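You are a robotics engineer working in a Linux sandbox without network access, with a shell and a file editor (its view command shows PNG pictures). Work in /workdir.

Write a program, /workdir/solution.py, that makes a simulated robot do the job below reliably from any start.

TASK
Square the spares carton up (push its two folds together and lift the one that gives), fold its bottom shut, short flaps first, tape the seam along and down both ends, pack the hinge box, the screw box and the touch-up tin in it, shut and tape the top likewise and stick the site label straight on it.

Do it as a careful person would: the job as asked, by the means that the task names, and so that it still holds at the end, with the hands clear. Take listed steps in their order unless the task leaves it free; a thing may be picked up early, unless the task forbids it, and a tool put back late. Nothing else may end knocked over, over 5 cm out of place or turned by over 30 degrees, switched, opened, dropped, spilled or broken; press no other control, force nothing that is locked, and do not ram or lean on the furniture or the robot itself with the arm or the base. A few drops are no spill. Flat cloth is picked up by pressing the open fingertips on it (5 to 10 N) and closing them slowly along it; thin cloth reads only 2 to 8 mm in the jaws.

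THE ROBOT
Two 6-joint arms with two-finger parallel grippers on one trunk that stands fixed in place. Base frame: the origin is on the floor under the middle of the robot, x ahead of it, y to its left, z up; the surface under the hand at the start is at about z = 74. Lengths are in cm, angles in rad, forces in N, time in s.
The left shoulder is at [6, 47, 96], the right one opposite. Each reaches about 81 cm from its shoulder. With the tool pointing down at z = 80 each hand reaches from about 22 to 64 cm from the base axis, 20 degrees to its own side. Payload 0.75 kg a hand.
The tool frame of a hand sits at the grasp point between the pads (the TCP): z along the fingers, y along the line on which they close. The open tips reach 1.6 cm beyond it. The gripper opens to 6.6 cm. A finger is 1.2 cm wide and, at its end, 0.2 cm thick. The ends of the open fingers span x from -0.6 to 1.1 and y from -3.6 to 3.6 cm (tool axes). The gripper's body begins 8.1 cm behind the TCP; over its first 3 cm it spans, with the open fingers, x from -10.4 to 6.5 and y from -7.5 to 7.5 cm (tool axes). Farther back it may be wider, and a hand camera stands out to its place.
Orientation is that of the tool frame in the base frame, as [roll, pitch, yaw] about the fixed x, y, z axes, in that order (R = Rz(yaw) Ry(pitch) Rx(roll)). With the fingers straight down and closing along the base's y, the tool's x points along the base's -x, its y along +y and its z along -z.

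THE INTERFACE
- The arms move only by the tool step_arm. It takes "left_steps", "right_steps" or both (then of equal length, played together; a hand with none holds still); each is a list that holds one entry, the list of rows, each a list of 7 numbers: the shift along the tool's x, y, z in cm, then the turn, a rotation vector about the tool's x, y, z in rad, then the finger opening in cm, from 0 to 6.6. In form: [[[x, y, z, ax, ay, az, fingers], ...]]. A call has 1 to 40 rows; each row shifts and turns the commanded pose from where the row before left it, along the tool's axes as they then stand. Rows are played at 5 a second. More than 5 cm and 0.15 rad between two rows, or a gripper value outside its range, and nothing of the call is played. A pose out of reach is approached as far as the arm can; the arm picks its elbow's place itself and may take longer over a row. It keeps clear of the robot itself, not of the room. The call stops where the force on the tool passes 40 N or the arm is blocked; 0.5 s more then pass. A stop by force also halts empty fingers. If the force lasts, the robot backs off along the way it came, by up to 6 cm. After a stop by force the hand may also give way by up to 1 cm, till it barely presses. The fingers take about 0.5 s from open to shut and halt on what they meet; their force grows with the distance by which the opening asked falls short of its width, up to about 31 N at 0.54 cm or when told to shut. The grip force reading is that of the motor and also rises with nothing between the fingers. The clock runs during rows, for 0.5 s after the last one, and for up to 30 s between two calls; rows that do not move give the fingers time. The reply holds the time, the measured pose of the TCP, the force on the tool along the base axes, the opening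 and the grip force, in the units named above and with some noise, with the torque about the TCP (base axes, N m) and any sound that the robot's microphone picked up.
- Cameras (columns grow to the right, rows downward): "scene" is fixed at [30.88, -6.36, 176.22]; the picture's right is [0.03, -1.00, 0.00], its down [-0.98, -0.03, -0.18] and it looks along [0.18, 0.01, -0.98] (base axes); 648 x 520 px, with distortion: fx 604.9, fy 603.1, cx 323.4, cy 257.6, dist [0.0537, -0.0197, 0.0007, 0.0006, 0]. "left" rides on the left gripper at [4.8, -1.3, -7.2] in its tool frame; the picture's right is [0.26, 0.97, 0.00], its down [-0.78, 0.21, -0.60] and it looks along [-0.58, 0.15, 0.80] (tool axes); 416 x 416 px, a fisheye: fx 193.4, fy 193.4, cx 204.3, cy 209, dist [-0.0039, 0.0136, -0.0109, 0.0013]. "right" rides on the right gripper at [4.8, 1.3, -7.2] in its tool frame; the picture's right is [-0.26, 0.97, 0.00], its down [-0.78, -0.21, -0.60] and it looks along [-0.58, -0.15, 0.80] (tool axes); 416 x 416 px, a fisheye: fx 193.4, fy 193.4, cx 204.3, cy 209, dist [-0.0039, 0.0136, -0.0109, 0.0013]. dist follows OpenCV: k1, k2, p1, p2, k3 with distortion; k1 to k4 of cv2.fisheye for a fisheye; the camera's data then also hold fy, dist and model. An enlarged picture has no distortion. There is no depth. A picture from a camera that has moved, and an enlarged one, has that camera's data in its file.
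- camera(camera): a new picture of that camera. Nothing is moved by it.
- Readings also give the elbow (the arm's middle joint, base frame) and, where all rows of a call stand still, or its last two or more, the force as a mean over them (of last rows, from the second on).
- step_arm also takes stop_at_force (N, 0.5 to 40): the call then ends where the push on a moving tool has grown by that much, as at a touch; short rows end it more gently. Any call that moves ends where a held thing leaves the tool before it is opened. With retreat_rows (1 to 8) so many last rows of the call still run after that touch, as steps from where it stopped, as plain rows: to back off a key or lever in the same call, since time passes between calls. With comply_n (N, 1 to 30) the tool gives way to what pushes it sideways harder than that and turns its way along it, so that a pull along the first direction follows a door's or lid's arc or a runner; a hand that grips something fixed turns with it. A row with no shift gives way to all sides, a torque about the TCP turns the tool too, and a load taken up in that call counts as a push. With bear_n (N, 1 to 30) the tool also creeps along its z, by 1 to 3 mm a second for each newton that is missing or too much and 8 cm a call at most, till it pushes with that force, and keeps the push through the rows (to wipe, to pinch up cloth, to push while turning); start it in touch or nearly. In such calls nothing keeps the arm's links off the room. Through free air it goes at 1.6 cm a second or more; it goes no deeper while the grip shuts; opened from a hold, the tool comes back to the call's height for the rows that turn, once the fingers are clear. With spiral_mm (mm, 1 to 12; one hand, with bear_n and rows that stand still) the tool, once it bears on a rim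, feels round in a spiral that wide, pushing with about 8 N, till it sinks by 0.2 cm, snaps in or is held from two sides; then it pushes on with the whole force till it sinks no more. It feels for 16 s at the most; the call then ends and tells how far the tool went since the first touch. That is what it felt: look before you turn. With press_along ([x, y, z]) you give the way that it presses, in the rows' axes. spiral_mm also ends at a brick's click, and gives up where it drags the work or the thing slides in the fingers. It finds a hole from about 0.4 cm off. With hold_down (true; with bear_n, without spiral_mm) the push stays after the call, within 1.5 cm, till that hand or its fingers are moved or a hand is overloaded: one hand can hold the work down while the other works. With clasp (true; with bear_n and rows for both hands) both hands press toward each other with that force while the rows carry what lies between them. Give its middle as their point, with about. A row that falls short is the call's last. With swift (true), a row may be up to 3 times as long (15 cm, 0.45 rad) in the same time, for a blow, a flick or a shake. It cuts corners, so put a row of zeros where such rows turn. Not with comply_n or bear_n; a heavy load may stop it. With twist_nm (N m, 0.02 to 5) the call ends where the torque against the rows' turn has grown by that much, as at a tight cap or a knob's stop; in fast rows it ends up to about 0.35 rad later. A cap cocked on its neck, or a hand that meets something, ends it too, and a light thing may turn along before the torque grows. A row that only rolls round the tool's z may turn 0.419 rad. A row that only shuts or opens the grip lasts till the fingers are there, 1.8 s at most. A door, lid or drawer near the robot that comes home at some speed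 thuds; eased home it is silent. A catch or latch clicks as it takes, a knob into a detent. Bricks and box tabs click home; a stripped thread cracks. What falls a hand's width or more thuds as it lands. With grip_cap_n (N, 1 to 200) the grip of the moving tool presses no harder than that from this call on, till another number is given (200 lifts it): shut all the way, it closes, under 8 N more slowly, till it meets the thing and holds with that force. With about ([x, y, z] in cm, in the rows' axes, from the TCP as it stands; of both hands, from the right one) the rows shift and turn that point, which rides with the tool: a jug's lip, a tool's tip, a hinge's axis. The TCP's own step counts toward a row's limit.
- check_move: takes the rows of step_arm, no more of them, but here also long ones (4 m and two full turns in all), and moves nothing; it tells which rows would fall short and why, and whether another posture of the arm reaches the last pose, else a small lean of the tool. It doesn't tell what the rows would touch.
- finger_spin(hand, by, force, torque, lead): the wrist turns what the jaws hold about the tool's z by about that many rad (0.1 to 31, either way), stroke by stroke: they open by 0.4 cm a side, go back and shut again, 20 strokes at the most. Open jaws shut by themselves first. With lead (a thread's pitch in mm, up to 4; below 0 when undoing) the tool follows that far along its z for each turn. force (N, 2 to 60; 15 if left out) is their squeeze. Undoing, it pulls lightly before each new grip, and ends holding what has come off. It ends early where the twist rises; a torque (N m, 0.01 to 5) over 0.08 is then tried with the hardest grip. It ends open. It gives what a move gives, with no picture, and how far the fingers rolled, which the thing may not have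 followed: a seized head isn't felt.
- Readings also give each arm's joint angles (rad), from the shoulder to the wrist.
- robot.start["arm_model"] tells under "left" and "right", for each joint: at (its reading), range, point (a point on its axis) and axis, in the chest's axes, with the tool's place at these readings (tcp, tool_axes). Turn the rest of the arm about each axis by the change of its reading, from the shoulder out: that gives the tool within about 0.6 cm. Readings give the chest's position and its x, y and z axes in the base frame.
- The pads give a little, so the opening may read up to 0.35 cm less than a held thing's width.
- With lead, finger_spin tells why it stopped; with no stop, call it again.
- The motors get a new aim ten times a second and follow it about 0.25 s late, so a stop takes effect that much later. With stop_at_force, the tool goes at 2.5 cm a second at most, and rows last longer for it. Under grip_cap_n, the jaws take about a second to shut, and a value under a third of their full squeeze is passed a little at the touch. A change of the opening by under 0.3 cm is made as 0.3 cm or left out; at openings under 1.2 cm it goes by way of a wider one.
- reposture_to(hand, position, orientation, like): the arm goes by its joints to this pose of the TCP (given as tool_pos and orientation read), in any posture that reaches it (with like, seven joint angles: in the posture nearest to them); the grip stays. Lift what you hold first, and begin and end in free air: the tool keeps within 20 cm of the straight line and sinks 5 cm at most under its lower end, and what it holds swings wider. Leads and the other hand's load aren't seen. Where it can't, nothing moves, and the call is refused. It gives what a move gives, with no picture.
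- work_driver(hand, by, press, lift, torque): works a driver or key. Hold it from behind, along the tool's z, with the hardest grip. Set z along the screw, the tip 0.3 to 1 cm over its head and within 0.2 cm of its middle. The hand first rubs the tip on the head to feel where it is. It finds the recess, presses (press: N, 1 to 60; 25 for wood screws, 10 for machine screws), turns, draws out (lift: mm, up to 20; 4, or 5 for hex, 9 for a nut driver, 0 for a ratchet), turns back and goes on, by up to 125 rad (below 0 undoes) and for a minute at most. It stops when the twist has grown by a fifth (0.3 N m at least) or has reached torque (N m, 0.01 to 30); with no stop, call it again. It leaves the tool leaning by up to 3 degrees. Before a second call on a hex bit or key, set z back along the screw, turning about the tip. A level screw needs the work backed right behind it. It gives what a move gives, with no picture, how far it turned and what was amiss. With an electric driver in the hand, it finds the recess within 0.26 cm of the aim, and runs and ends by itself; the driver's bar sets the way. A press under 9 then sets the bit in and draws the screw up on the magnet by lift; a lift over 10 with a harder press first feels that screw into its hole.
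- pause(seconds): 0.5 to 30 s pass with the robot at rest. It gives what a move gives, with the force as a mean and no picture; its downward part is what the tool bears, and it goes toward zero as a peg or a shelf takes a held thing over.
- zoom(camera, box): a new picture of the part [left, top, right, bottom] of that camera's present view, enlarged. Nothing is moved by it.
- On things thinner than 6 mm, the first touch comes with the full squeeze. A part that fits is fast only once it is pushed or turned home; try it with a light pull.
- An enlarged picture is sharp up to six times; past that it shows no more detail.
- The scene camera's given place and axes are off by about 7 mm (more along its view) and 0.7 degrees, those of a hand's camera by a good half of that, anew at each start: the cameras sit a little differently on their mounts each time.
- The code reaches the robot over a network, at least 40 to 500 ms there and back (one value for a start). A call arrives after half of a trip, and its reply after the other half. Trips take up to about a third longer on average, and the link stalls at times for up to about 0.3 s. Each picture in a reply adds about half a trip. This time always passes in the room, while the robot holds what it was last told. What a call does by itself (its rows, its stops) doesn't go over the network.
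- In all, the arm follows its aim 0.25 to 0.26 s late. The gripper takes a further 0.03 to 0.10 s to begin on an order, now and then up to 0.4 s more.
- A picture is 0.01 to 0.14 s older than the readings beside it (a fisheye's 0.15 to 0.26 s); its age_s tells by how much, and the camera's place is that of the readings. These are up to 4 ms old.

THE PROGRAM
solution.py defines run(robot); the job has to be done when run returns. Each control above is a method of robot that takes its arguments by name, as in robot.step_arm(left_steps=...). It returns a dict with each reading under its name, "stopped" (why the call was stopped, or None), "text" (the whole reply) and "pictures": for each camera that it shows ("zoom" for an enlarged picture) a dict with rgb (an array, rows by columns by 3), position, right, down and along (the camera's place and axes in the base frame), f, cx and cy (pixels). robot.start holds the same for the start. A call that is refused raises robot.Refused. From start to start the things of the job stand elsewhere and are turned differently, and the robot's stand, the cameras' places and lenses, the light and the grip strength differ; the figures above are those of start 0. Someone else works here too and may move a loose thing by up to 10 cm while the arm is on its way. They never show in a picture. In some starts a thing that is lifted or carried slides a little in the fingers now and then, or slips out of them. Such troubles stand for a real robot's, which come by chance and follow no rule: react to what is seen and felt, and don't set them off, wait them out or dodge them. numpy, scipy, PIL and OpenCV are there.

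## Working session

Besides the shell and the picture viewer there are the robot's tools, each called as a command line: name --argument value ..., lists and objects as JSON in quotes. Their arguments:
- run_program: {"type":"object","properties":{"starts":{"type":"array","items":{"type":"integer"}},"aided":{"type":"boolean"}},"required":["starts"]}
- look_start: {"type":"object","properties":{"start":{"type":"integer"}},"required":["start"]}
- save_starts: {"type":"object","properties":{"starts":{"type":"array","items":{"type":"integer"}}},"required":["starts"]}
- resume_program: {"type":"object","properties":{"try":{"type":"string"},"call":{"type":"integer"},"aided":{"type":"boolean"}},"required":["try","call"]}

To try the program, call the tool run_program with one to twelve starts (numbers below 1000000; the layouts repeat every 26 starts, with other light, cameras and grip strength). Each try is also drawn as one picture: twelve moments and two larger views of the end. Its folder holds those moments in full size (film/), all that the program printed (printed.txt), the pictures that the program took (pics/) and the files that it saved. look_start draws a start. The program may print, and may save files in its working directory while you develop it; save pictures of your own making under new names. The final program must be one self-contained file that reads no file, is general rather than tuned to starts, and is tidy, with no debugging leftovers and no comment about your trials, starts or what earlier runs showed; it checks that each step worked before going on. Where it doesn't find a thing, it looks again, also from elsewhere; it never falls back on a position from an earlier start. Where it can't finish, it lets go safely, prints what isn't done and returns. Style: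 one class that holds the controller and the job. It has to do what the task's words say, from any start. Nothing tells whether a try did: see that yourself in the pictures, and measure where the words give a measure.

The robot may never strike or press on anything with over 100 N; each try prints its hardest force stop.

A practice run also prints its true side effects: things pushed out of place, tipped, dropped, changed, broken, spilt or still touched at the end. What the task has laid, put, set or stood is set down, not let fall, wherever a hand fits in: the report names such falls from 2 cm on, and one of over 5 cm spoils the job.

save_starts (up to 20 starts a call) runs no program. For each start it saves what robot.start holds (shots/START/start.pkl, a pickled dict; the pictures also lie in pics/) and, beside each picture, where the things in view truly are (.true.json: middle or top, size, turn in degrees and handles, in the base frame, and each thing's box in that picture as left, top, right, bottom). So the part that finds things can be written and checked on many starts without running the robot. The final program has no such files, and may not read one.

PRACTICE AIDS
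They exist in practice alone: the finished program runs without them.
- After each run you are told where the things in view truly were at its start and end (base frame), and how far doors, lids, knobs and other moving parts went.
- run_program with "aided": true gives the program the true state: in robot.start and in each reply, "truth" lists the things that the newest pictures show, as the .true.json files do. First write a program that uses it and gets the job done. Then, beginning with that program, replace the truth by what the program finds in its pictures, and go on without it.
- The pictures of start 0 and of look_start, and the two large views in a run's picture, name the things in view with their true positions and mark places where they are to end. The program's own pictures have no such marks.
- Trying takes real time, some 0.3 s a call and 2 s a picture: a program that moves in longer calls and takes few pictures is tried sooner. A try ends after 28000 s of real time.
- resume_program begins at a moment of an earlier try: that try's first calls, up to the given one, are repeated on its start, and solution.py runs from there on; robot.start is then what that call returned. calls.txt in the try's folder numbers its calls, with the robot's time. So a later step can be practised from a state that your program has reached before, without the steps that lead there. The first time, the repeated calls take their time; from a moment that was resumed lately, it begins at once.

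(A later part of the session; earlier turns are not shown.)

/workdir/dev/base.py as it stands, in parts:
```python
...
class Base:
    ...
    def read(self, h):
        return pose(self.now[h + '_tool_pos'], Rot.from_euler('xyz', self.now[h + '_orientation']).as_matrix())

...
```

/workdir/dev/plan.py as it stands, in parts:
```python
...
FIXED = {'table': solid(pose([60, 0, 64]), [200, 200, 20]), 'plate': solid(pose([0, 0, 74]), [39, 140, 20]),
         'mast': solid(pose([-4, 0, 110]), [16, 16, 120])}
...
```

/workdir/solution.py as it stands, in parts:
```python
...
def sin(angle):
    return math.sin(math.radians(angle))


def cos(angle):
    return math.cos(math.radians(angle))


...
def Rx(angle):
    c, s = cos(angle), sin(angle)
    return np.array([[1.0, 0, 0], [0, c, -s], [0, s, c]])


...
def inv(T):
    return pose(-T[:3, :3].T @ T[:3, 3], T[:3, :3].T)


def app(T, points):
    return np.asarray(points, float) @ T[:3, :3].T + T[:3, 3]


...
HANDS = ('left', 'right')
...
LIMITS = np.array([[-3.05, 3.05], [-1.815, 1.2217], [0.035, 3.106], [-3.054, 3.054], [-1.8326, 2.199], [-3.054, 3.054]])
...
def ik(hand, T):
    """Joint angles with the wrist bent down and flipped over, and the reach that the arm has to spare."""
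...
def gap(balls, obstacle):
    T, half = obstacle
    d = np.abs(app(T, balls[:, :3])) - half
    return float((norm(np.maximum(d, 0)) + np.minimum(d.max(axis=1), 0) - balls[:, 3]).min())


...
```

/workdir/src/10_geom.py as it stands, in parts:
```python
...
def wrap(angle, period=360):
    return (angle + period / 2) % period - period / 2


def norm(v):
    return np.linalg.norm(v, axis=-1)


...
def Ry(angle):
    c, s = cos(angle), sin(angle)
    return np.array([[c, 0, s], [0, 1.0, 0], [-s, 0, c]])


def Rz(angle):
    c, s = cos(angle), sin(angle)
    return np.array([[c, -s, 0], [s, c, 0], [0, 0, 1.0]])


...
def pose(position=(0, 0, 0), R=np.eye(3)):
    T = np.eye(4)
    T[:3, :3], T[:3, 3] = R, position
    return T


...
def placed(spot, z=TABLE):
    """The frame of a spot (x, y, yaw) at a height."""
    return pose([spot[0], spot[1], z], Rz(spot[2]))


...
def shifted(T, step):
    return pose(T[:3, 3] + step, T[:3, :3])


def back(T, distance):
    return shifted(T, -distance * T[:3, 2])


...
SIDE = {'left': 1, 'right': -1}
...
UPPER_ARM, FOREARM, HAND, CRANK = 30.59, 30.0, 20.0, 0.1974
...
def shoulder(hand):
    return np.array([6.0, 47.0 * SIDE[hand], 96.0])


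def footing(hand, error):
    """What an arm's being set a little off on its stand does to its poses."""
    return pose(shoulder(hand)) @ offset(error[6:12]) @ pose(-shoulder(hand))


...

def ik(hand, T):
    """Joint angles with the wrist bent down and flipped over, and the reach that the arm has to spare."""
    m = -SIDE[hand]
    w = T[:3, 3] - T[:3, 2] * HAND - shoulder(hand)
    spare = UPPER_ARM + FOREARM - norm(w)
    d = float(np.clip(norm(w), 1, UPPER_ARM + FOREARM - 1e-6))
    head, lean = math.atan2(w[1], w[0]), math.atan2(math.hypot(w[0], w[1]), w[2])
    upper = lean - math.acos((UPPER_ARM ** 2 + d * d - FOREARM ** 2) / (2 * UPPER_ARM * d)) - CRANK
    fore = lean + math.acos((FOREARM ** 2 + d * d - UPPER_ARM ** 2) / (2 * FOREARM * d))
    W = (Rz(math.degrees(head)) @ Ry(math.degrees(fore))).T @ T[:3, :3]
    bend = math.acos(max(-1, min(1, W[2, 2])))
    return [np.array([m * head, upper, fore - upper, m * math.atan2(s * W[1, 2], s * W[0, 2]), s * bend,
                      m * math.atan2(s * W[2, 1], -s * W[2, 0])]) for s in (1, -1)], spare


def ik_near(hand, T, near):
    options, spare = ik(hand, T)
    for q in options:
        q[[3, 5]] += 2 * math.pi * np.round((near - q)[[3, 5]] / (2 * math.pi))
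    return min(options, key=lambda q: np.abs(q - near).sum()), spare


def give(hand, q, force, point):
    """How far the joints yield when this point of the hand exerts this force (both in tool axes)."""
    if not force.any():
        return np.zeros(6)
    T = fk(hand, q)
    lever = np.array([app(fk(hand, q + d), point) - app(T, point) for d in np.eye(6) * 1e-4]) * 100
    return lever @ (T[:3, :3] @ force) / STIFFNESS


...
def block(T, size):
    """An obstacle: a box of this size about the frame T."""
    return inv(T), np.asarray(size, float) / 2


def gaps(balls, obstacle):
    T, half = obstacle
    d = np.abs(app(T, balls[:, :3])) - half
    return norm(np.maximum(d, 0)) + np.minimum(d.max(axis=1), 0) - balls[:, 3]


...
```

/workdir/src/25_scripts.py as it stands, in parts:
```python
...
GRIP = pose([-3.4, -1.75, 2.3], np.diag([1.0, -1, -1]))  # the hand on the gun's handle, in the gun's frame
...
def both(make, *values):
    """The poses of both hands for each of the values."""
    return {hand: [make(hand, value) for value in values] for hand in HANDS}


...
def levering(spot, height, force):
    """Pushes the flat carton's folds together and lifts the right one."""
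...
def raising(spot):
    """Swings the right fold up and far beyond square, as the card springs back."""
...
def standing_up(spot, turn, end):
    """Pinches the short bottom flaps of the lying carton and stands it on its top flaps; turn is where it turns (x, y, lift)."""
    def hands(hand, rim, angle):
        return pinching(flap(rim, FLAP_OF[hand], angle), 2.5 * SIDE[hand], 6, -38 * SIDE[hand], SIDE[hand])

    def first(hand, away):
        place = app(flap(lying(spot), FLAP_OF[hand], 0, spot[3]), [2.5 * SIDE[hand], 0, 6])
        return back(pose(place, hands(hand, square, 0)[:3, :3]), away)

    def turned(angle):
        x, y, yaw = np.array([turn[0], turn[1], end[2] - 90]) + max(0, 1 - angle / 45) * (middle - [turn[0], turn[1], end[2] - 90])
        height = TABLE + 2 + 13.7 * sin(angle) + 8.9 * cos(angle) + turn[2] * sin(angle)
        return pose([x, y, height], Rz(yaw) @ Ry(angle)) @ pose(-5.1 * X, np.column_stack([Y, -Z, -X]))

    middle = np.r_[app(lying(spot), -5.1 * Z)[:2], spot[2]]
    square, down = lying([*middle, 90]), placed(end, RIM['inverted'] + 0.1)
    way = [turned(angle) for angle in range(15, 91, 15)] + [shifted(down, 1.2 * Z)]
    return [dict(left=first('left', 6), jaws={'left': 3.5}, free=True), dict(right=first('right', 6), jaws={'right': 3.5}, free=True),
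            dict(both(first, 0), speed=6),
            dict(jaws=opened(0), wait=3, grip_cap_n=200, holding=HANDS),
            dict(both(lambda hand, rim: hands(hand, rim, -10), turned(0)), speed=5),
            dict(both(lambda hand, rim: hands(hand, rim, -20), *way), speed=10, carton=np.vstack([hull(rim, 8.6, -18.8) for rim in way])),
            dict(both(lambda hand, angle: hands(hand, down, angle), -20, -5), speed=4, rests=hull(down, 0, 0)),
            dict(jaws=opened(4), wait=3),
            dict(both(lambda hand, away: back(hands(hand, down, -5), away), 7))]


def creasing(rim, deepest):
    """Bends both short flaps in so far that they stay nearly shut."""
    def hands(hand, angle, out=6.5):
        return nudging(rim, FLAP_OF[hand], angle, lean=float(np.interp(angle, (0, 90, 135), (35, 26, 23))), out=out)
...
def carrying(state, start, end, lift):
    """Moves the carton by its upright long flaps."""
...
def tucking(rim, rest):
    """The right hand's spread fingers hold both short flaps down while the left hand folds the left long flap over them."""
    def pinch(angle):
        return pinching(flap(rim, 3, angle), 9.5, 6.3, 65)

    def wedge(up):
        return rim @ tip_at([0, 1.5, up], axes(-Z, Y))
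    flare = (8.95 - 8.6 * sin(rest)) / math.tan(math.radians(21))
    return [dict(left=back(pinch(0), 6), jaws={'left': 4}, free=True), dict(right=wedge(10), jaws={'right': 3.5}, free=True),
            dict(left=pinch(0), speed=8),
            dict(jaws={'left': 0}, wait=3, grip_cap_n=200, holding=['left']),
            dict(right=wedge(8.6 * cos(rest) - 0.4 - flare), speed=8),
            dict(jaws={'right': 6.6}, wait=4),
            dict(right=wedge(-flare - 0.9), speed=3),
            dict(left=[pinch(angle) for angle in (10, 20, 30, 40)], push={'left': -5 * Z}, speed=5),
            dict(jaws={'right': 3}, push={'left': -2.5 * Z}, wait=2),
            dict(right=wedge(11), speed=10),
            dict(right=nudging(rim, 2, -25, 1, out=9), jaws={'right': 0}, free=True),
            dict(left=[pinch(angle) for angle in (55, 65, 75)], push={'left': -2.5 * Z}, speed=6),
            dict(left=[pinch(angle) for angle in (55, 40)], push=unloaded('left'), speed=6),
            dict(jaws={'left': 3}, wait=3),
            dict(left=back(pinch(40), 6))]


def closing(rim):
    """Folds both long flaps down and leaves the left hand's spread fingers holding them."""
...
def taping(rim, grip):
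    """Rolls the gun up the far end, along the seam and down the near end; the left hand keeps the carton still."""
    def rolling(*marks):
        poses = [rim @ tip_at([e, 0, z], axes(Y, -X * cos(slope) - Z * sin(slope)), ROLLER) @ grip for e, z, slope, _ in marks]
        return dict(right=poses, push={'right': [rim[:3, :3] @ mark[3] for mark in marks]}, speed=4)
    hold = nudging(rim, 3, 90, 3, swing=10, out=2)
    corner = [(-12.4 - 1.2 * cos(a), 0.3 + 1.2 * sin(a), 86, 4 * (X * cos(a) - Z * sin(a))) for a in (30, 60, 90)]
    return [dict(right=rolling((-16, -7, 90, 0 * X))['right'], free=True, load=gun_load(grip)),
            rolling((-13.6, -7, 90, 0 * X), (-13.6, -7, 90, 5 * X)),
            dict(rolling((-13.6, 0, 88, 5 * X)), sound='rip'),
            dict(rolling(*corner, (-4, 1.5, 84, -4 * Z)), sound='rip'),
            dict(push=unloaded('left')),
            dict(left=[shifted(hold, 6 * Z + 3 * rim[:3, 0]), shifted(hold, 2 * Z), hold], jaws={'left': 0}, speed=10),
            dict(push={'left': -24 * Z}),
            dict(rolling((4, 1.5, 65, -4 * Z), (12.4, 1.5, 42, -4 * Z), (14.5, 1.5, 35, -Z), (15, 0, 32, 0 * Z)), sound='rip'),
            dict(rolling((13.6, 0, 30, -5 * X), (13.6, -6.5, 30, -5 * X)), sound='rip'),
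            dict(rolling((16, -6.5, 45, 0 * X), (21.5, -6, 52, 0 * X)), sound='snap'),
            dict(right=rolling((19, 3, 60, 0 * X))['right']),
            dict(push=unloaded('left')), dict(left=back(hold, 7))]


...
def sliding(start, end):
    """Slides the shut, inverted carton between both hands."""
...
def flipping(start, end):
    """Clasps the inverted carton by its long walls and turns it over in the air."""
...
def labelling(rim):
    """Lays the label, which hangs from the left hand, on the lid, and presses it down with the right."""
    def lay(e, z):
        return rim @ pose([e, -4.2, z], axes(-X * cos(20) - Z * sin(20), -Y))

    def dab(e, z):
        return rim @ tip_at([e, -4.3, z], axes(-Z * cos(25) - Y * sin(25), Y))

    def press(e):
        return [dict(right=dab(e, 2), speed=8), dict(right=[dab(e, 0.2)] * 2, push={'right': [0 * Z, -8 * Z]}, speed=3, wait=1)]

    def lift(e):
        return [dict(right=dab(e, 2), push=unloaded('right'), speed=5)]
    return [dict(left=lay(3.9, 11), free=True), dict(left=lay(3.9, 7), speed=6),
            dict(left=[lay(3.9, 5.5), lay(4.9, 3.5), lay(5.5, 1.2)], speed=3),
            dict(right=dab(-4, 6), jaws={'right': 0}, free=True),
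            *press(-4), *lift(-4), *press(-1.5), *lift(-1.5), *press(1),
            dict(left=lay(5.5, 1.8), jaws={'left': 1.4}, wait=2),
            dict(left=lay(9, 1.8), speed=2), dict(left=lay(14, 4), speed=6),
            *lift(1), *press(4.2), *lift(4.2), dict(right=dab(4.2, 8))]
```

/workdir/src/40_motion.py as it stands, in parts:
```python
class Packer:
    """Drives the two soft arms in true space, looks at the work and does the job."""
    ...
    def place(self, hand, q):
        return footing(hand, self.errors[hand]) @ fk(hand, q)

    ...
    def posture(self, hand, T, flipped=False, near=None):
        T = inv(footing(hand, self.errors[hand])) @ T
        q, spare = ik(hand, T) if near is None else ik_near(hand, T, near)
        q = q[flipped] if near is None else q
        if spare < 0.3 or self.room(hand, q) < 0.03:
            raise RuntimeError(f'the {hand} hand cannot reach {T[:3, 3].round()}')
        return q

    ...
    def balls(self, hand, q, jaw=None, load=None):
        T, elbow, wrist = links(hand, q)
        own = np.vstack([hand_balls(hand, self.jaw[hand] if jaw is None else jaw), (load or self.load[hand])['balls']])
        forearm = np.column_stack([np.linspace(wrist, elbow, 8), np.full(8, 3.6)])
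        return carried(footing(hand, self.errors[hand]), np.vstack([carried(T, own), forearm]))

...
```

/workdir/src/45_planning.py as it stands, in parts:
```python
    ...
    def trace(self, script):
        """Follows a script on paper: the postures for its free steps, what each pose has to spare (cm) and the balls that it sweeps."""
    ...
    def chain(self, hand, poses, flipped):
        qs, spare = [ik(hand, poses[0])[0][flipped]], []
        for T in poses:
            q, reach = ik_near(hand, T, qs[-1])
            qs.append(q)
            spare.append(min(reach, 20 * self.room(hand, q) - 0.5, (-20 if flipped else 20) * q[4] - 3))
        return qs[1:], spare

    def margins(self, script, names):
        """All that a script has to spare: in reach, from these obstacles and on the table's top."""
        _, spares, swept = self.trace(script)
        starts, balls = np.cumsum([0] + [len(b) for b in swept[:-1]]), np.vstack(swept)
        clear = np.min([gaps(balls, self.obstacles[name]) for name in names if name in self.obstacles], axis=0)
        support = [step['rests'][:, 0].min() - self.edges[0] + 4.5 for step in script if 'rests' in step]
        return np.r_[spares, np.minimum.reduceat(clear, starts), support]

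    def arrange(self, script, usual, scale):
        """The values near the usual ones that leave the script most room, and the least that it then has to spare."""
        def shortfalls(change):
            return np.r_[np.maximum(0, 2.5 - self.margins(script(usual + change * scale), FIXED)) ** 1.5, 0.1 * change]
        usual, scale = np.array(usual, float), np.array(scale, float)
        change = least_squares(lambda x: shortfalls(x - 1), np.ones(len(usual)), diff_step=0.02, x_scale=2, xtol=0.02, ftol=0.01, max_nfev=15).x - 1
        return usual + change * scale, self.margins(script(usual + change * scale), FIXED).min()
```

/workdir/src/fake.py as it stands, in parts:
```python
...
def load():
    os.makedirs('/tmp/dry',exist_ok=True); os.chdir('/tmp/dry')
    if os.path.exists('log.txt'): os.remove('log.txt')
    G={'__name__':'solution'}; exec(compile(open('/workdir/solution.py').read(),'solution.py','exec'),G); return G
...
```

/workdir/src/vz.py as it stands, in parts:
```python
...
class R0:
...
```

```bash
cd /workdir/src && cat > 20_shapes.py <<'E'
# ---------------------------------------------------------------- the things

GOODS = {'hinge box': (11.5, 5.2, 3.6), 'screw box': (7.2, 4.8, 3.8), 'tin': (5.1, 5.1, 4.0)}
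RIM = {'inverted': 92.8, 'upright': 84.4}  # height of the upper long flaps' creases
LABEL_HEIGHT = 81.5


def part(colour, middle, size, rounded=False):
    return colour, pose(middle), np.array(size) / 2, rounded


def moved(T, parts):
    return [(colour, T @ frame, half, rounded) for colour, frame, half, rounded in parts]


def wall(rim, i, corner=90):
    """A wall's frame at the rim: x along it, y inward, z up. In the rim's frame, x along the seam, the walls stand at +x, -x, +y, -y."""
    across = cos(corner) * X + sin(corner) * Y
    middle, along = [(12 * X, across), (-12 * X, -across), (8.5 * across, -X), (-8.5 * across, X)][i]
    inward = np.array([-along[1], along[0], 0])
    return rim @ pose(middle - 0.2 * inward, np.column_stack([along, inward, Z]))


def flap(rim, i, angle, corner=90):
    """The frame of a wall's upper flap, z from the crease to the tip; it is shut at 90."""
    return wall(rim, i, corner) @ pose(-0.4 * Z * (i < 2), Rx(-angle))


def tube(corner, upper=(0, 0, 0, 0), lower=0):
    parts = []
    for i in range(4):
        length, crease = (17, 4.7) if i < 2 else (24, 5.1)
        middle = wall(pose(-5.1 * Z), i, corner)
        parts += moved(middle, [part('card', (0, 0, 0), (length, 0.4, 2 * crease))])
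        for end, angle in ((1, upper[i]), (-1, lower)):
            parts += moved(middle @ pose(end * crease * Z, Rx(-end * angle)), [part('card', (0, 0, 4.3 * end), (length - 0.6, 0.4, 8.6))])
    return parts


def hull(rim, top, bottom, corner=90):
    """Points all over the carton's walls between two heights from the rim."""
    sheet = np.array([(a, 0, z) for a in np.linspace(-1, 1, 6) for z in np.linspace(bottom, top, 6)])
    return np.vstack([app(wall(rim, i, corner), sheet * [8.7 if i < 2 else 12.2, 1, 1]) for i in range(4)])


def lying(spot):
    """The bottom's rim as the carton lies on a long wall; the spot is that wall's, yaw along the tube, then the corner angle."""
    return placed(spot) @ pose([-5.1, -8.5 * cos(spot[3]), 0.4 + 8.5 * sin(spot[3])], np.column_stack([Y, -Z, -X]))


def printed(colour, size, band):
    """A box with a coloured band (middle, size) on its white lid."""
    return [part('any', (0, 0, size[2] / 2), size), part('white', (0, 0, size[2]), (*size[:2], 0.02)),
            part(colour, (*band[0], size[2]), (*band[1], 0.04))]


SHAPES = {
    'flat': [part('face', (0, -17, 1.35), (10.1, 24, 0.02)), part('face', (0, -16.85, 1.35), (27.3, 23.7, 0.02))]
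    + moved(pose([0, -5, 1.35], Rx(-2)), [part('face', (0, 8.5, 0), (9.4, 17, 0.02)), part('face', (0, 8.3, 0), (26.55, 16.6, 0.02))]),
    'hinge box': printed('blue', GOODS['hinge box'], ((0, 1.89), (11.45, 1.42))),
    'screw box': printed('red', GOODS['screw box'], ((2.59, 0), (2.03, 4.8))),
    'tin': [part('green', (0, 0, 4), (3.53, 3.53, 0.02), True)],
    'gun': [part('red', (3.65, 0.9, 5.5), (7.56, 7.56, 0.02), True), part('orange', (3.65, 0.9, 5.3), (11, 11, 0.02), True),
            part('red', (-8.7, -1.75, 2.8), (12.9, 2.05, 3.2))],
    'leaflet': [part('paper', (1, 0, 0.3), (2, 42, 0.02)), part('any', (7, 0, 0.3), (10, 50, 0.02))],
    'label': [part('pale', (0, 0, 7.5), (11.5, 7.7, 0.02)), part('dark', (2.6, 0, 3.7), (11.8, 12, 7.4))],
}
BULK = {'gun': ((-15.3, -6.4, 0), (15.4, 6.3, 5.8)), 'leaflet': ((0, -21, 0), (19, 21, 26.5)), 'tin': ((-2.4, -2.4, 0), (2.4, 2.4, 4))}


def shape(name, spot):
    """A thing's parts: colour, frame, half sizes and whether it is a disc."""
    if name == 'lying':
        return moved(lying(spot), tube(spot[3]))
    if name in RIM:
        return moved(placed(spot, RIM[name]), tube(spot[3], spot[4:], 90 * (name == 'upright')))
    return moved(placed(spot), SHAPES[name])


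def bulk(name, spot):
    """The room that a thing takes up, as an obstacle."""
    frame = placed(spot)
    if name in BULK:
        low, high = np.array(BULK[name])
    else:
        signs = np.array(list(itertools.product((-1, 1), repeat=3)))
        corners = np.vstack([app(inv(frame) @ p[1], signs * p[2]) for p in shape(name, spot)])
        low, high = corners.min(axis=0) * [1, 1, 0], corners.max(axis=0)
    return block(frame @ pose((low + high) / 2), high - low)

E
cat > pl.py <<'E'
exec(open('/workdir/src/vz.py').read())
LAY=pickle.load(open('/workdir/layouts.pkl','rb'))
def bench(i):
    b=Packer(R0(pickle.load(open(f'/workdir/shots/{i}/start.pkl','rb')))); sp,(f,l)=LAY[i]
    if f>35 and i not in (12,13): f=20.7 if i in (16,19) else 24.5
    if i==1: l=48
    b.edges=(min(f,35),l); b.spots=dict(sp)
    for n,s in sp.items(): b.obstacles[n]=bulk(n,s)
    return b
E
cat > /tmp/p1.py <<'E'
exec(open('/workdir/src/pl.py').read())
for i in map(int,sys.argv[1:]):
    b=bench(i); t=time.time(); o=f'{i} e{b.edges[0]}'
    def shut(state):
        def f(s):
            K=placed(s,RIM[state]); return tucking(K,70)+closing(K)+taping(K,GRIP)+[dict(rests=hull(placed(s),0,0),carton=hull(placed(s),18,0))]
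        return f
    W,m=b.arrange(shut('inverted'),(42,-11,160),(2,2,5)); o+=f' W{W.round(0)} {m:.1f}'
    W2,m=b.arrange(lambda s:shut('upright')(s)+labelling(placed(s,RIM['upright'])),(42,-11,160),(2,2,5)); o+=f' W2{W2.round(0)} {m:.1f}'
    S,m=b.arrange(lambda s:levering(s,.3,20)+raising(s)+standing_up(np.r_[s+[0,2,0],76],(38,-4,2),(40,-4,90))[:3],(42,-11,0),(2,2,5)); o+=f' S{S.round(0)} {m:.1f}'
    Yy,m=b.arrange(lambda s:standing_up(np.r_[S+[0,2,0],76],s[3:],s[:3])[3:]+creasing(placed(s,RIM['inverted']),135)+carrying('inverted',s,W,1.2),(40,-2,90,38,-2,1),(2,2,5,2,2,2)); o+=f' Y{Yy.round(0)} {m:.1f}'
    F,m=b.arrange(lambda s:sliding(W,s)[3:]+flipping(s,s)+carrying('upright',s,s,0)[:3],(40,-10,180),(2,2,5)); o+=f' F{F.round(0)} {m:.1f}'
    Y2,m=b.arrange(lambda s:carrying('upright',F,s,1)[3:]+creasing(placed(s,RIM['upright']),127)+carrying('upright',s,W2,0.3),(40,-2,90),(2,2,5)); o+=f' Y2{Y2.round(0)} {m:.1f}'
    print(o,round(time.time()-t))
E
python3 /tmp/p1.py 0 5 11 12 19 23
```

```text
0 e30.25 W[ 43. -11. 159.] 2.5 W2[ 37.  -2. 196.] -6.0 S[45. -8. -6.] -0.7 Y[35. -8. 96. 38. -3.  1.] -1.4 F[ 40. -10. 180.] 2.4 Y2[40. -2. 90.] -3.1 5
5 e25.0 W[ 38. -11. 157.] -1.2 W2[ 36.   1. 198.] -5.7 S[ 44. -12.  14.] -0.6 Y[33. -6. 82. 37. -4. -2.] -4.0 F[ 39.  -9. 187.] 2.6 Y2[36. -4. 92.] -2.1 5
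11 e26.25 W[ 38. -11. 157.] -1.4 W2[ 36.   2. 198.] -5.7 S[ 44. -11.  14.] -0.6 Y[38. -2. 79. 37. -2. -0.] -5.5 F[ 40. -10. 180.] 3.9 Y2[40. -2. 90.] -2.2 4
12 e35 W[ 46. -12. 159.] 0.9 W2[ 38.  -7. 191.] -7.7 S[47. -5.  7.] -0.2 Y[40.  0. 90. 37. -1.  2.] -4.5 F[ 46. -11. 175.] -0.6 Y2[41. -2. 89.] -5.9 4
19 e20.7 W[ 40. -11. 144.] 2.2 W2[ 37.  -8. 191.] -5.9 S[ 45. -13.  20.] -2.6 Y[23.  4. 11. 32.  5. -4.] -8.7 F[ 40. -11. 188.] -2.5 Y2[36. -3. 95.] -1.2 6
23 e26.75 W[ 42. -13. 157.] 2.4 W2[ 36.  -5. 193.] -6.0 S[50. -3. 18.] -0.2 Y[34. -2. 75. 35. -2. -4.] -5.8 F[ 36.  -7. 181.] 1.5 Y2[34. -3. 93.] -0.2 7
```

```bash
cd /workdir/src && cat >> pl.py <<'E'
def why(b,script,names=FIXED,lim=1.5):
    out={}
    def put(k,v):
        if v<lim: out[k]=min(out.get(k,9),round(float(v),1))
    post,_,_=b.trace(script)
    for h in HANDS:
        q=None; jaw=b.jaw[h]; load=b.load[h]
        for n,st in enumerate(script):
            jaw=st.get('jaws',{}).get(h,jaw); ps=st.get(h,[])
            for T in [ps] if isinstance(ps,np.ndarray) else ps:
                load=st.get('load',load); T=inv(footing(h,b.errors[h]))@T
                if st.get('free') or q is None:
                    q=post[n] if norm(b.place(h,post[n])[:3,3]-(footing(h,b.errors[h])@T)[:3,3])<2 else ik(h,T)[0][0]
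                    sg=np.sign(q[4])
                q,r=ik_near(h,T,q); put(f'{h[0]}{n}reach',r); m=q-b.errors[h][:6]; d=np.minimum(m-LIMITS[:,0],LIMITS[:,1]-m)
                put(f'{h[0]}{n}j{d.argmin()+1}',20*d.min()-.5); put(f'{h[0]}{n}sing',sg*20*q[4]-3)
                B=b.balls(h,q,jaw,load)
                for o in names:
                    if o in b.obstacles: g=gaps(B,b.obstacles[o]); put(f'{h[0]}{n}{o}#{g.argmin()}',g.min())
    for n,st in enumerate(script):
        if 'carton' in st:
            for o in names:
                if o in b.obstacles: put(f'c{n}{o}',gap(np.column_stack([st['carton'],0*st['carton'][:,0]]),b.obstacles[o]))
        if 'rests' in st: put(f'rest{n}',st['rests'][:,0].min()-b.edges[0]+4.5)
    return ' '.join(f'{k}={v}' for k,v in out.items())
E
cat > /tmp/p2.py <<'E'
exec(open('/workdir/src/pl.py').read())
for i in map(int,sys.argv[1:]):
    b=bench(i); W=np.array([42,-11,160.]);S=np.array([42,-11,0.]);Yy=np.array([40,-2,90.]);F=np.array([40,-10,180.])
    for st in RIM:
        K=placed(W,RIM[st])
        for n,s in dict(tuck=tucking(K,70),close=closing(K),tape=taping(K,GRIP),crease=creasing(placed(Yy,RIM[st]),135),carry=carrying(st,Yy,W,1)).items(): print(i,st,n,why(b,s))
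    for n,s in dict(label=labelling(K),lever=levering(S,.3,20),rais=raising(S),stand=standing_up(np.r_[44,-9,0,76],(38,-2,0),Yy),slide=sliding(W,F),flip=flipping(F,F),c2=carrying('upright',F,Yy,1)).items(): print(i,n,why(b,s))
E
python3 /tmp/p2.py 0
```

```text
0 inverted tuck 
0 inverted close 
0 inverted tape 
0 inverted crease 
0 inverted carry 
0 upright tuck l11plate#19=0.1
0 upright close 
0 upright tape r8plate#14=-1.1 r9plate#21=1.3 r9plate#22=-0.6
0 upright crease 
0 upright carry 
0 label l14plate#10=0.6
0 lever r2gun#4=-0.9 r3gun#4=-2.2 r4gun#4=-1.5 r5gun#4=-0.6 r7gun#4=0.1
0 rais c3label=-0.0
0 stand l0plate#17=-0.6 l8reach=-3.1 l8j5=-4.0 r1plate#17=-0.7 r8reach=-1.1 r8j5=-4.8
0 slide 
0 flip 
0 c2 
```

```bash
cd /workdir/src && python3 - <<'E'
s=open('10_geom.py').read()
s=s.replace('''    """An obstacle: a box of this size about the frame T."""
    return inv(T), np.asarray(size, float) / 2


def gaps(balls, obstacle):
    T, half = obstacle
    d = np.abs(app(T, balls[:, :3])) - half
    return norm(np.maximum(d, 0)) + np.minimum(d.max(axis=1), 0) - balls[:, 3]
''','''    """An obstacle, which is a list of boxes: one of this size about the frame T."""
    return [(inv(T), np.asarray(size, float) / 2)]


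def gaps(balls, obstacle):
    d = np.array([np.abs(app(T, balls[:, :3])) - half for T, half in obstacle])
    return (norm(np.maximum(d, 0)) + np.minimum(d.max(axis=2), 0)).min(axis=0) - balls[:, 3]
''')
open('10_geom.py','w').write(s)
s=open('20_shapes.py').read()
a=s.index("BULK ="); b=s.index("def shape(")
s=s[:a]+'''BULK = {'gun': [((-8.5, -1.75, 2.4), (13.6, 2.4, 4.8)), ((3.65, 0.9, 2.9), (11, 11, 5.8)), ((11, -3.5, 2.9), (9, 6, 5.8))],
        'leaflet': [((3 + 5 * i, 0, 3.5 + 3.3 * i), (6, 42, 7 + 6.6 * i)) for i in range(4)],
        'label': [((2.6, 0, 3.75), (11.8, 12, 7.5)), ((0, 0, 7.3), (11.5, 7.7, 0.6))], 'tin': [((0, 0, 2), (4.8, 4.8, 4))]}


'''+s[b:]
a=s.index("    frame = placed(spot)\n    if name in BULK")
s=s[:a]+'''    frame = placed(spot)
    if name in BULK:
        return [box for middle, size in BULK[name] for box in block(frame @ pose(middle), size)]
    signs = np.array(list(itertools.product((-1, 1), repeat=3)))
    corners = np.vstack([app(inv(frame) @ p[1], signs * p[2]) for p in shape(name, spot)])
    low, high = corners.min(axis=0) * [1, 1, 0], corners.max(axis=0)
    return block(frame @ pose((low + high) / 2), high - low)

'''
open('20_shapes.py','w').write(s)
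s=open('25_scripts.py').read()
s=s.replace("dict(both(lambda hand, away: back(hands(hand, down, -5), away), 7))]","dict(both(lambda hand, up: shifted(hands(hand, down, -5), up * Z), 5.5))]")
open('25_scripts.py','w').write(s)
E
cat > /tmp/p3.py <<'E'
exec(open('/workdir/src/pl.py').read())
b=bench(0)
for yaw in (120,130,140,150,160,170):
    print('yaw',yaw)
    for x in (39,42,45,48):
        o=f'  x{x}'
        for y in (-17,-13,-9,-5):
            K=placed((x,y,yaw),RIM['upright'])
            o+=f' | y{y} '+' '.join(f'{b.margins(s,["plate"]).min():4.1f}' for s in (tucking(K,66),closing(K),taping(K,GRIP),labelling(K)))
        print(o)
E
python3 /tmp/p3.py
```

```text
yaw 120
  x39 | y-17  0.7 -5.9 -9.4 -0.1 | y-13  0.7 -3.2 -6.8  1.6 | y-9  0.7 -0.7 -4.5  1.7 | y-5  0.7 -1.3 -2.3  3.3
  x42 | y-17  1.4 -8.0 -11.6 -0.7 | y-13  2.1 -5.5 -9.2  1.2 | y-9  2.1 -3.1 -6.9  2.9 | y-5  2.1 -0.8 -4.8  4.5
  x45 | y-17  0.8 -10.3 -14.0 -0.7 | y-13  2.5 -7.8 -11.6  1.0 | y-9  3.6 -5.5 -9.4  2.8 | y-5  0.9 -3.3 -7.3  4.1
  x48 | y-17  0.1 -12.6 -16.3  0.0 | y-13  1.7 -10.2 -14.1  1.2 | y-9  1.6 -7.9 -11.9  2.8 | y-5 -1.0 -5.9 -9.9  2.3
yaw 130
  x39 | y-17 -0.3 -3.7 -4.7  2.3 | y-13  0.2 -1.1 -2.2  2.9 | y-9  0.2 -0.0 -1.1  3.2 | y-5  0.2  0.3 -1.1  4.4
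  x42 | y-17 -0.7 -4.3 -7.0  1.1 | y-13 -0.8 -4.3 -4.6  1.8 | y-9  0.5 -1.0 -2.3  1.3 | y-5  0.6 -0.0 -1.1  3.8
  x45 | y-17 -0.2 -6.5 -9.3 -0.1 | y-13 -1.2 -4.2 -7.0  0.6 | y-9 -0.4 -1.8 -4.8  1.8 | y-5  0.8 -0.6 -2.8  3.1
  x48 | y-17 -0.0 -8.7 -11.7 -1.3 | y-13 -0.8 -6.2 -9.4 -0.6 | y-9 -0.8 -3.9 -7.3  0.9 | y-5 -1.0 -1.7 -5.4  2.4
yaw 140
  x39 | y-17  0.1  0.8 -2.1  2.1 | y-13  0.1 -0.8 -1.1  2.1 | y-9 -0.8 -4.4 -1.1  2.1 | y-5 -1.1 -4.5 -1.1  2.1
  x42 | y-17  0.2 -2.1 -3.0  4.8 | y-13  0.2 -0.0 -2.1  4.8 | y-9  0.1 -1.3 -1.1  4.8 | y-5 -0.9 -2.4 -1.1  4.8
  x45 | y-17  0.7 -3.0 -5.2  4.3 | y-13  0.7 -0.8 -2.6  4.1 | y-9  0.7 -0.6 -1.5  4.2 | y-5 -0.0 -1.4 -1.1  4.6
  x48 | y-17  2.1 -5.2 -7.4  3.4 | y-13  2.1 -2.6 -4.9  2.9 | y-9  1.6 -0.3 -2.7  3.0 | y-5 -1.0 -0.2 -2.1  3.5
yaw 150
  x39 | y-17 -0.2  2.8 -2.0  0.5 | y-13 -0.2  2.8 -2.0  0.5 | y-9 -0.2  1.5 -2.0  0.5 | y-5 -0.2 -16.2 -2.0  0.5
  x42 | y-17  0.2  1.1 -1.1  2.0 | y-13  0.2  3.4 -1.1  2.0 | y-9  0.2  2.2 -1.1  2.0 | y-5  0.2  1.2 -1.1  2.0
  x45 | y-17  0.6 -2.1 -2.1  4.7 | y-13  0.6  2.2 -1.1  4.7 | y-9  0.6  3.0 -1.1  4.7 | y-5  0.6  2.1 -1.1  4.7
  x48 | y-17 -0.0 -2.7 -3.9  4.8 | y-13  1.0 -0.3 -2.1  6.8 | y-9  1.0  3.0 -1.1  5.3 | y-5 -1.0  3.1 -1.1  2.9
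yaw 160
  x39 | y-17 -5.0  1.4 -3.6  0.5 | y-13 -0.7  5.1 -3.6  0.5 | y-9 -0.7  4.8 -3.6  0.5 | y-5 -0.7 -19.8 -3.6  0.5
  x42 | y-17 -6.1  0.6 -1.1  0.6 | y-13  0.1  4.4 -1.1  0.6 | y-9  0.1  5.6 -1.1  0.6 | y-5  0.1 -19.3 -1.1  0.6
  x45 | y-17 -6.1 -2.1 -1.1  2.5 | y-13  0.2  3.4 -1.1  2.5 | y-9  0.2  6.4 -1.1  2.5 | y-5  0.2  5.7 -1.1  2.5
  x48 | y-17 -6.1 -2.1 -2.1  3.1 | y-13 -0.5  2.0 -1.1  5.2 | y-9  0.7  4.9 -1.1  4.3 | y-5 -1.1  6.7 -1.1  1.9
yaw 170
  x39 | y-17 -5.9 -2.1 -4.0 -1.1 | y-13 -6.1  2.2 -4.0 -1.1 | y-9 -0.8  2.2 -4.0 -1.1 | y-5 -0.8 -23.7 -4.0 -1.1
  x42 | y-17 -5.9 -2.4 -1.6  0.5 | y-13 -6.1  1.5 -1.6  0.5 | y-9 -0.1  3.5 -1.6  0.5 | y-5 -0.1  2.5 -1.6  0.5
  x45 | y-17 -5.9 -3.2 -1.1  1.1 | y-13 -6.0  0.6 -1.1  1.1 | y-9 -0.7  4.3 -1.1  1.1 | y-5  0.2  3.8 -1.1  1.1
  x48 | y-17 -6.0 -4.2 -1.1  0.0 | y-13 -6.0 -2.1 -1.1  3.5 | y-9 -1.4  3.2 -1.1  3.2 | y-5 -1.3  5.2 -3.9  0.9
```

```bash
cd /workdir/src && python3 - <<'E'
s=open('25_scripts.py').read()
s=s.replace("for angle in (55, 65, 75)]","for angle in (50, 60, 71)]")
s=s.replace("""(14.5, 1.5, 35, -Z), (15, 0, 32, 0 * Z)), sound='rip'),
            dict(rolling((13.6, 0, 30, -5 * X), (13.6, -6.5, 30, -5 * X)), sound='rip'),
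            dict(rolling((16, -6.5, 45, 0 * X), (21.5, -6, 52, 0 * X)), sound='snap'),""","""(14.5, 1.5, 37, -Z), (15, 0, 34, 0 * Z)), sound='rip'),
            dict(rolling((13.6, 0, 34, -5 * X), (13.6, -6.2, 39, -5 * X)), sound='rip'),
            dict(rolling((16, -5.5, 45, 0 * X), (21, -3, 52, 0 * X)), sound='snap'),""")
s=s.replace("dict(left=lay(14, 4), speed=6)","dict(left=[lay(11, 3), lay(11, 8)], speed=6)")
open('25_scripts.py','w').write(s)
s=open('45_planning.py').read()
s=s.replace("2.5 - self.margins","2 - self.margins")
open('45_planning.py','w').write(s)
E
cat > /tmp/p1.py <<'E'
exec(open('/workdir/src/pl.py').read())
for i in map(int,sys.argv[1:]):
    b=bench(i); t=time.time(); o=f'{i} e{b.edges[0]}'
    def go(n,f,u,sc):
        global o
        v,m=b.arrange(f,u,sc); o+=f' {n}{v.round(0).astype(int)}'.replace('  ',' ')
        if m<0.5: o+=f' <<{why(b,f(v),lim=.5)}>>'
        return v
    def shut(state):
        def f(s):
            K=placed(s,RIM[state]); return tucking(K,70)+closing(K)+taping(K,GRIP)+[dict(rests=hull(placed(s),0,0),carton=hull(placed(s),18,0))]
        return f
    W=go('W',shut('inverted'),(42,-11,160),(2,2,5))
    W2=go('W2',lambda s:shut('upright')(s)+labelling(placed(s,RIM['upright'])),(44,-10,158),(2,2,5))
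    S=go('S',lambda s:levering(s,.3,20)+raising(s)+standing_up(np.r_[s+[0,2,0],76],(38,-4,2),(40,-4,90))[:3],(45,-11,0),(2,2,5))
    Yy=go('Y',lambda s:standing_up(np.r_[S+[0,2,0],76],s[3:],s[:3])[3:]+creasing(placed(s,RIM['inverted']),135)+carrying('inverted',s,W,1.2),(40,-2,90,38,-2,1),(2,2,5,2,2,2))
    F=go('F',lambda s:sliding(W,s)[3:]+flipping(s,s)+carrying('upright',s,s,0)[:3],(40,-10,180),(2,2,5))
    Y2=go('Y2',lambda s:carrying('upright',F,s,1)[3:]+creasing(placed(s,RIM['upright']),127)+carrying('upright',s,W2,0.3),(40,-2,90),(2,2,5))
    print(o)
E
python3 /tmp/p1.py 0 5 11 12 19 23
```

```text
0 e30.25 W[ 42 -11 160] W2[ 36  1 197] <<l11plate#10=-2.1 l11j2=-2.3 l12plate#10=-0.1 l29sing=-5.5 l36sing=-5.1 l40plate#10=-2.3 l50plate#10=-1.7 l51plate#10=-1.7 l52plate#10=-0.5 r24reach=-3.6 r24j2=-3.9 r25reach=-1.3 r25j2=-3.9 r26reach=-1.0 r26j2=-1.6 r27reach=-0.4 r27j2=-1.2 r31j6=-16.4 r31plate#23=-0.1 r32j6=-16.6 r32plate#22=-0.9 r33j6=-13.9 r33plate#22=-2.8 r33plate#23=-4.0 r34j6=-1.3 rest37=-4.3>> S[45 -9 -6] <<l15plate#17=0.3 r16plate#17=-0.7 c12label=-0.1>> Y[36 0 90 38 -2 1] F[ 40 -10 180] Y2[40 -2 90] <<r17reach=-1.1 rest15=-4.3>>
5 e25.0 W[ 42 -11 160] W2[ 39 -6 193] <<l7reach=0.1 l7j2=-2.3 l11reach=-4.6 l11j2=-5.6 l11plate#17=-0.4 l12reach=-2.5 l12j2=-4.5 l14reach=-2.4 l14j2=-3.0 l29sing=-0.1 l51plate#10=-1.7 l52plate#10=-0.5 r24reach=-1.9 r24j2=-3.9 r25reach=0.4 r25j2=-1.6 r32plate#21=-0.1 r33plate#22=0.5 r33plate#23=-2.6>> S[ 43 -14  0] <<l9label#10=-0.1 l11label#9=0.3 l15plate#17=-0.6 l17plate#18=0.3 r3gun#4=0.3 r16plate#17=-0.7 r17plate#18=0.3>> Y[36 -2 91 36 -3 3] F[ 38 -10 183] Y2[40 -2 90] <<c1label=0.0>>
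11 e26.25 W[ 42 -11 160] W2[ 39 -4 196] <<l7j2=0.2 l11reach=-3.6 l11j2=-5.7 l11plate#17=-0.5 l12reach=-1.5 l12j2=-4.5 l14reach=-1.6 l14j2=-3.0 l29sing=-0.8 l36sing=0.1 l51plate#10=-1.7 l52plate#10=-0.5 r24reach=-3.6 r24j2=-3.9 r24label#21=0.4 r25reach=-1.3 r25j2=-3.9 r25label#21=0.4 r26reach=-1.0 r26j2=-1.6 r27reach=-0.3 r27j2=-1.2 r31j6=-16.0 r32j6=-17.0 r32plate#21=-0.1 r33j6=-14.0 r33plate#22=0.5 r33plate#23=-2.6 r34j6=-0.0>> S[ 47 -14  2] <<l15plate#17=0.5 c12label=-0.1>> Y[36 0 90 36 0 3] F[ 40 -10 180] Y2[40 -2 90] <<r17reach=-0.1>>
12 e35 W[ 46 -12 158] W2[ 38 -4 195] <<l11reach=-2.8 l11j2=-5.7 l11plate#10=-0.7 l12reach=-0.6 l12j2=-4.6 l12plate#10=0.3 l14reach=-0.7 l14j2=-3.0 l29sing=-0.8 l36sing=-0.0 l40plate#10=-0.6 l50plate#10=-0.6 l51plate#10=-1.7 l52plate#10=-0.5 r24reach=-2.1 r24j2=-3.9 r24label#21=0.5 r25reach=0.2 r25j2=-2.3 r26reach=0.5 r31j6=-16.7 r32j6=-17.5 r32plate#21=-0.4 r33j6=-14.6 r33plate#22=-1.0 r33plate#23=-4.0 r34j6=-0.8 rest37=-7.0>> S[49 -6 12] <<c12label=-0.2>> Y[39 -3 86 37 -2 0] <<l3j5=-0.1 l5reach=-1.2 l5j5=-4.0 rest3=-1.3>> F[ 44 -9 180] <<l1reach=-0.3 l1j2=-2.5>> Y2[41 -2 89] <<rest15=-7.0>>
19 e20.7 W[ 42 -11 160] W2[ 36 -1 196] <<l11j2=-5.8 l11plate#10=-2.1 l11reach=-0.2 l12j2=0.5 l12plate#10=-0.1 l29sing=-1.2 l36sing=-0.8 l40plate#10=-2.3 l50plate#10=-1.7 l51plate#10=-1.7 l52plate#10=-0.5 r24reach=-2.5 r24j2=-3.9 r24label#22=-3.4 r25reach=-0.2 r25j2=-3.9 r25label#22=-3.4 r26reach=0.1 r26j2=-0.7 r31j6=-16.7 r31plate#23=0.0 r32j6=-17.1 r32plate#22=-0.9 r33j6=-14.3 r33plate#22=-2.7 r33plate#23=-4.0 r34j6=-1.4 c37label=-0.2>> S[ 44 -12 16] <<l9label#10=0.4 l15plate#17=-0.6 l17plate#18=-0.4 c12label=-2.6>> Y[ 29 -11 83 34 -9 -4] <<l1plate#17=0.0 l5reach=-0.8 l5j5=-2.1 r1j6=-0.7 r2sing=-1.8 c2plate=-0.8 c2label=-0.9>> F[ 38 -10 184] Y2[33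 -3 80] <<r17reach=-0.0 c14plate=0.0 c14label=-0.1>>
23 e26.75 W[ 42 -12 159] W2[ 39 -5 195] <<l7reach=0.2 l7j2=-2.0 l11reach=-4.6 l11j2=-5.6 l11plate#17=-0.4 l12reach=-2.4 l12j2=-4.5 l14reach=-2.4 l14j2=-3.0 l29sing=-0.6 l36sing=0.3 l51plate#10=-1.7 l52plate#10=-0.5 r24reach=-2.8 r24j2=-3.9 r24label#22=-3.4 r25reach=-0.4 r25j2=-3.9 r25label#22=-3.4 r26reach=-0.1 r26j2=-1.5 r31j6=-16.3 r32j6=-17.4 r32plate#21=-0.1 r33j6=-14.4 r33plate#22=0.5 r33plate#23=-2.6 r34j6=-0.0 r43label#21=0.1 c37label=-0.2>> S[50 -7 20] <<c12label=-0.2>> Y[33 -2 64 35 -2 -5] <<l2j5=-1.4 l3j5=-5.5 l3reach=-0.4 l5reach=-2.3 l5j5=-7.0 l11reach=-0.4 l15reach=0.1 r1j6=-1.1 c2plate=-0.2 c2label=-0.9 rest3=-2.9>> F[ 40 -10 180] <<c1label=-0.1 c9label=0.2 c10label=-0.0>> Y2[37 -8 86] <<c14label=0.0>>
```

```bash
cd /workdir/src && cat > /tmp/p2.py <<'E'
exec(open('/workdir/src/pl.py').read())
b=bench(0)
for W in ((44,-10,158),(45,-9,155),(43,-11,160)):
    K=placed(W,RIM['upright'])
    for n,s in dict(tuck=tucking(K,70),close=closing(K),tape=taping(K,GRIP),label=labelling(K),all=tucking(K,70)+closing(K)+taping(K,GRIP)+labelling(K)).items(): print(W,n,why(b,s,lim=2))
E
python3 /tmp/p2.py
```

```text
(44, -10, 158) tuck l11plate#20=1.1
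(44, -10, 158) close 
(44, -10, 158) tape r8plate#14=1.7
(44, -10, 158) label 
(44, -10, 158) all l11plate#20=1.1 l29sing=-22.5 l36sing=-23.7 r32plate#14=1.7
(45, -9, 155) tuck l11plate#20=1.2
(45, -9, 155) close 
(45, -9, 155) tape r8plate#14=1.7
(45, -9, 155) label 
(45, -9, 155) all l11plate#20=1.2 l29sing=-24.3 l36sing=-25.6 r32plate#14=1.7
(43, -11, 160) tuck l11plate#20=1.1
(43, -11, 160) close 
(43, -11, 160) tape r8plate#14=1.7 r9plate#22=1.3
(43, -11, 160) label 
(43, -11, 160) all l11plate#20=1.1 l29sing=-21.2 l36sing=-22.3 r32plate#14=1.7 r33plate#22=1.3
```

```bash
cd /workdir/src && python3 - <<'E'
s=open('10_geom.py').read()
a=s.index("def ik(hand, T):"); b=s.index("def give(")
s=s[:a]+'''def ik(hand, T, flipped=False):
    """Joint angles with the wrist bent down or flipped over, and the reach that the arm has to spare."""
    m, s = -SIDE[hand], -1 if flipped else 1
    w = T[:3, 3] - T[:3, 2] * HAND - shoulder(hand)
    spare = UPPER_ARM + FOREARM - math.sqrt(w @ w)
    d = min(max(UPPER_ARM + FOREARM - spare, 1), UPPER_ARM + FOREARM - 1e-6)
    head, lean = math.atan2(w[1], w[0]), math.atan2(math.hypot(w[0], w[1]), w[2])
    upper = lean - math.acos((UPPER_ARM ** 2 + d * d - FOREARM ** 2) / (2 * UPPER_ARM * d)) - CRANK
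    fore = lean + math.acos((FOREARM ** 2 + d * d - UPPER_ARM ** 2) / (2 * FOREARM * d))
    W = (Rz(math.degrees(head)) @ Ry(math.degrees(fore))).T @ T[:3, :3]
    return np.array([m * head, upper, fore - upper, m * math.atan2(s * W[1, 2], s * W[0, 2]),
                     s * math.acos(max(-1, min(1, W[2, 2]))), m * math.atan2(s * W[2, 1], -s * W[2, 0])]), spare


def ik_near(hand, T, near):
    q, spare = ik(hand, T, near[4] < 0)
    return near + wrap(q - near, 2 * math.pi), spare


'''+s[b:]
open('10_geom.py','w').write(s)
s=open('40_motion.py').read()
s=s.replace("""        q, spare = ik(hand, T) if near is None else ik_near(hand, T, near)
        q = q[flipped] if near is None else q
""","""        q, spare = ik(hand, T, flipped) if near is None else ik_near(hand, T, near)
""")
open('40_motion.py','w').write(s)
s=open('45_planning.py').read()
s=s.replace("[ik(hand, poses[0])[0][flipped]]","[ik(hand, poses[0], flipped)[0]]")
open('45_planning.py','w').write(s)
s=open('pl.py').read()
s=s.replace("ik(h,T)[0][0]","ik(h,T)[0]")
open('pl.py','w').write(s)
s=open('25_scripts.py').read()
s=s.replace("""            dict(left=[shifted(hold, 6 * Z + 3 * rim[:3, 0]), shifted(hold, 2 * Z), hold], jaws={'left': 0}, speed=10),
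""","""            dict(left=shifted(hold, 4 * Z), jaws={'left': 0}, free=True), dict(left=hold, speed=8),
""")
open('25_scripts.py','w').write(s)
s=open('20_shapes.py').read()
s=s.replace("""'label': [((2.6, 0, 3.75), (11.8, 12, 7.5)), ((0, 0, 7.3), (11.5, 7.7, 0.6))]""","""'label': [((2.6, 0, 0), (11.8, 12, 15)), ((0, 0, 0), (11.5, 7.7, 15))]""")
open('20_shapes.py','w').write(s)
s=open('45_planning.py').read()
a=s.index("        usual, scale = np.array")
s=s[:a]+'''        usual, scale, best = np.array(usual, float), np.array(scale, float), None
        for first in ((0, 0), (-2, -2), (0, -3), (-3, 0)):
            result = least_squares(lambda x: shortfalls(x - 10), 10 + np.pad(first, (0, len(usual) - 2)), diff_step=0.003,
                                   x_scale=0.1, xtol=0.003, ftol=0.02, max_nfev=12)
            best = result if best is None or result.cost < best.cost else best
            least = self.margins(script(usual + (best.x - 10) * scale), FIXED).min()
            if least > 0.3:
                break
        return usual + (best.x - 10) * scale, least
'''
open('45_planning.py','w').write(s)
E
time python3 /tmp/p1.py 0 5 11 12 19 23
```

```text
0 e30.25 W[ 42 -11 160] W2[ 44 -10 158] S[ 45 -13 -8] <<r16plate#17=-0.7>> Y[36 0 90 38 -2 1] F[ 40 -10 180] Y2[40 -2 90]
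5 e25.0 W[ 42 -11 160] W2[ 41 -13 146] S[ 44 -12 12] <<l9label#10=0.0 l15plate#17=-0.6 l17plate#18=-0.1 r2gun#4=0.5 r3gun#15=-0.4 r4gun#4=0.3 r5gun#15=0.3 c12label=-0.0>> Y[36 -4 93 32 -2 12] <<l1plate#17=0.5>> F[ 39 -10 184] Y2[39 -5 90]
11 e26.25 W[ 42 -11 160] W2[ 41 -13 145] S[ 46 -17  4] <<l15plate#17=-0.4 c12label=-0.0>> Y[36 -4 93 35 1 9] F[ 40 -10 180] Y2[40 -2 90]
12 e35 W[ 46 -12 159] W2[ 47 -10 159] S[47 -8 15] <<l15plate#17=-0.3 c12label=0.3>> Y[39 0 90 38 1 6] <<l5j5=0.1 r5j5=0.0 rest3=-0.6>> F[ 45 -10 180] <<l1reach=0.1 l1j2=-1.1>> Y2[41 -2 90]
19 e20.7 W[ 42 -11 160] W2[ 45 -10 146] S[ 45 -14 20] <<l15plate#17=-0.6 l17j2=0.5 c12label=-2.5>> Y[ 36 -5 93 26 -14 12] <<r1j6=-1.3>> F[ 38 -10 184] Y2[36 -3 95]
23 e26.75 W[ 42 -12 159] W2[ 44 -11 157] S[ 44 -18  7] <<l15plate#17=-0.6 r16plate#17=0.3 c12label=-2.5>> Y[34 -8 97 28 0 13] <<r1j6=-0.7>> F[ 38 -12 179] Y2[39 -2 90]
real	0m56.537s
user	0m56.203s
sys	0m0.082s
```

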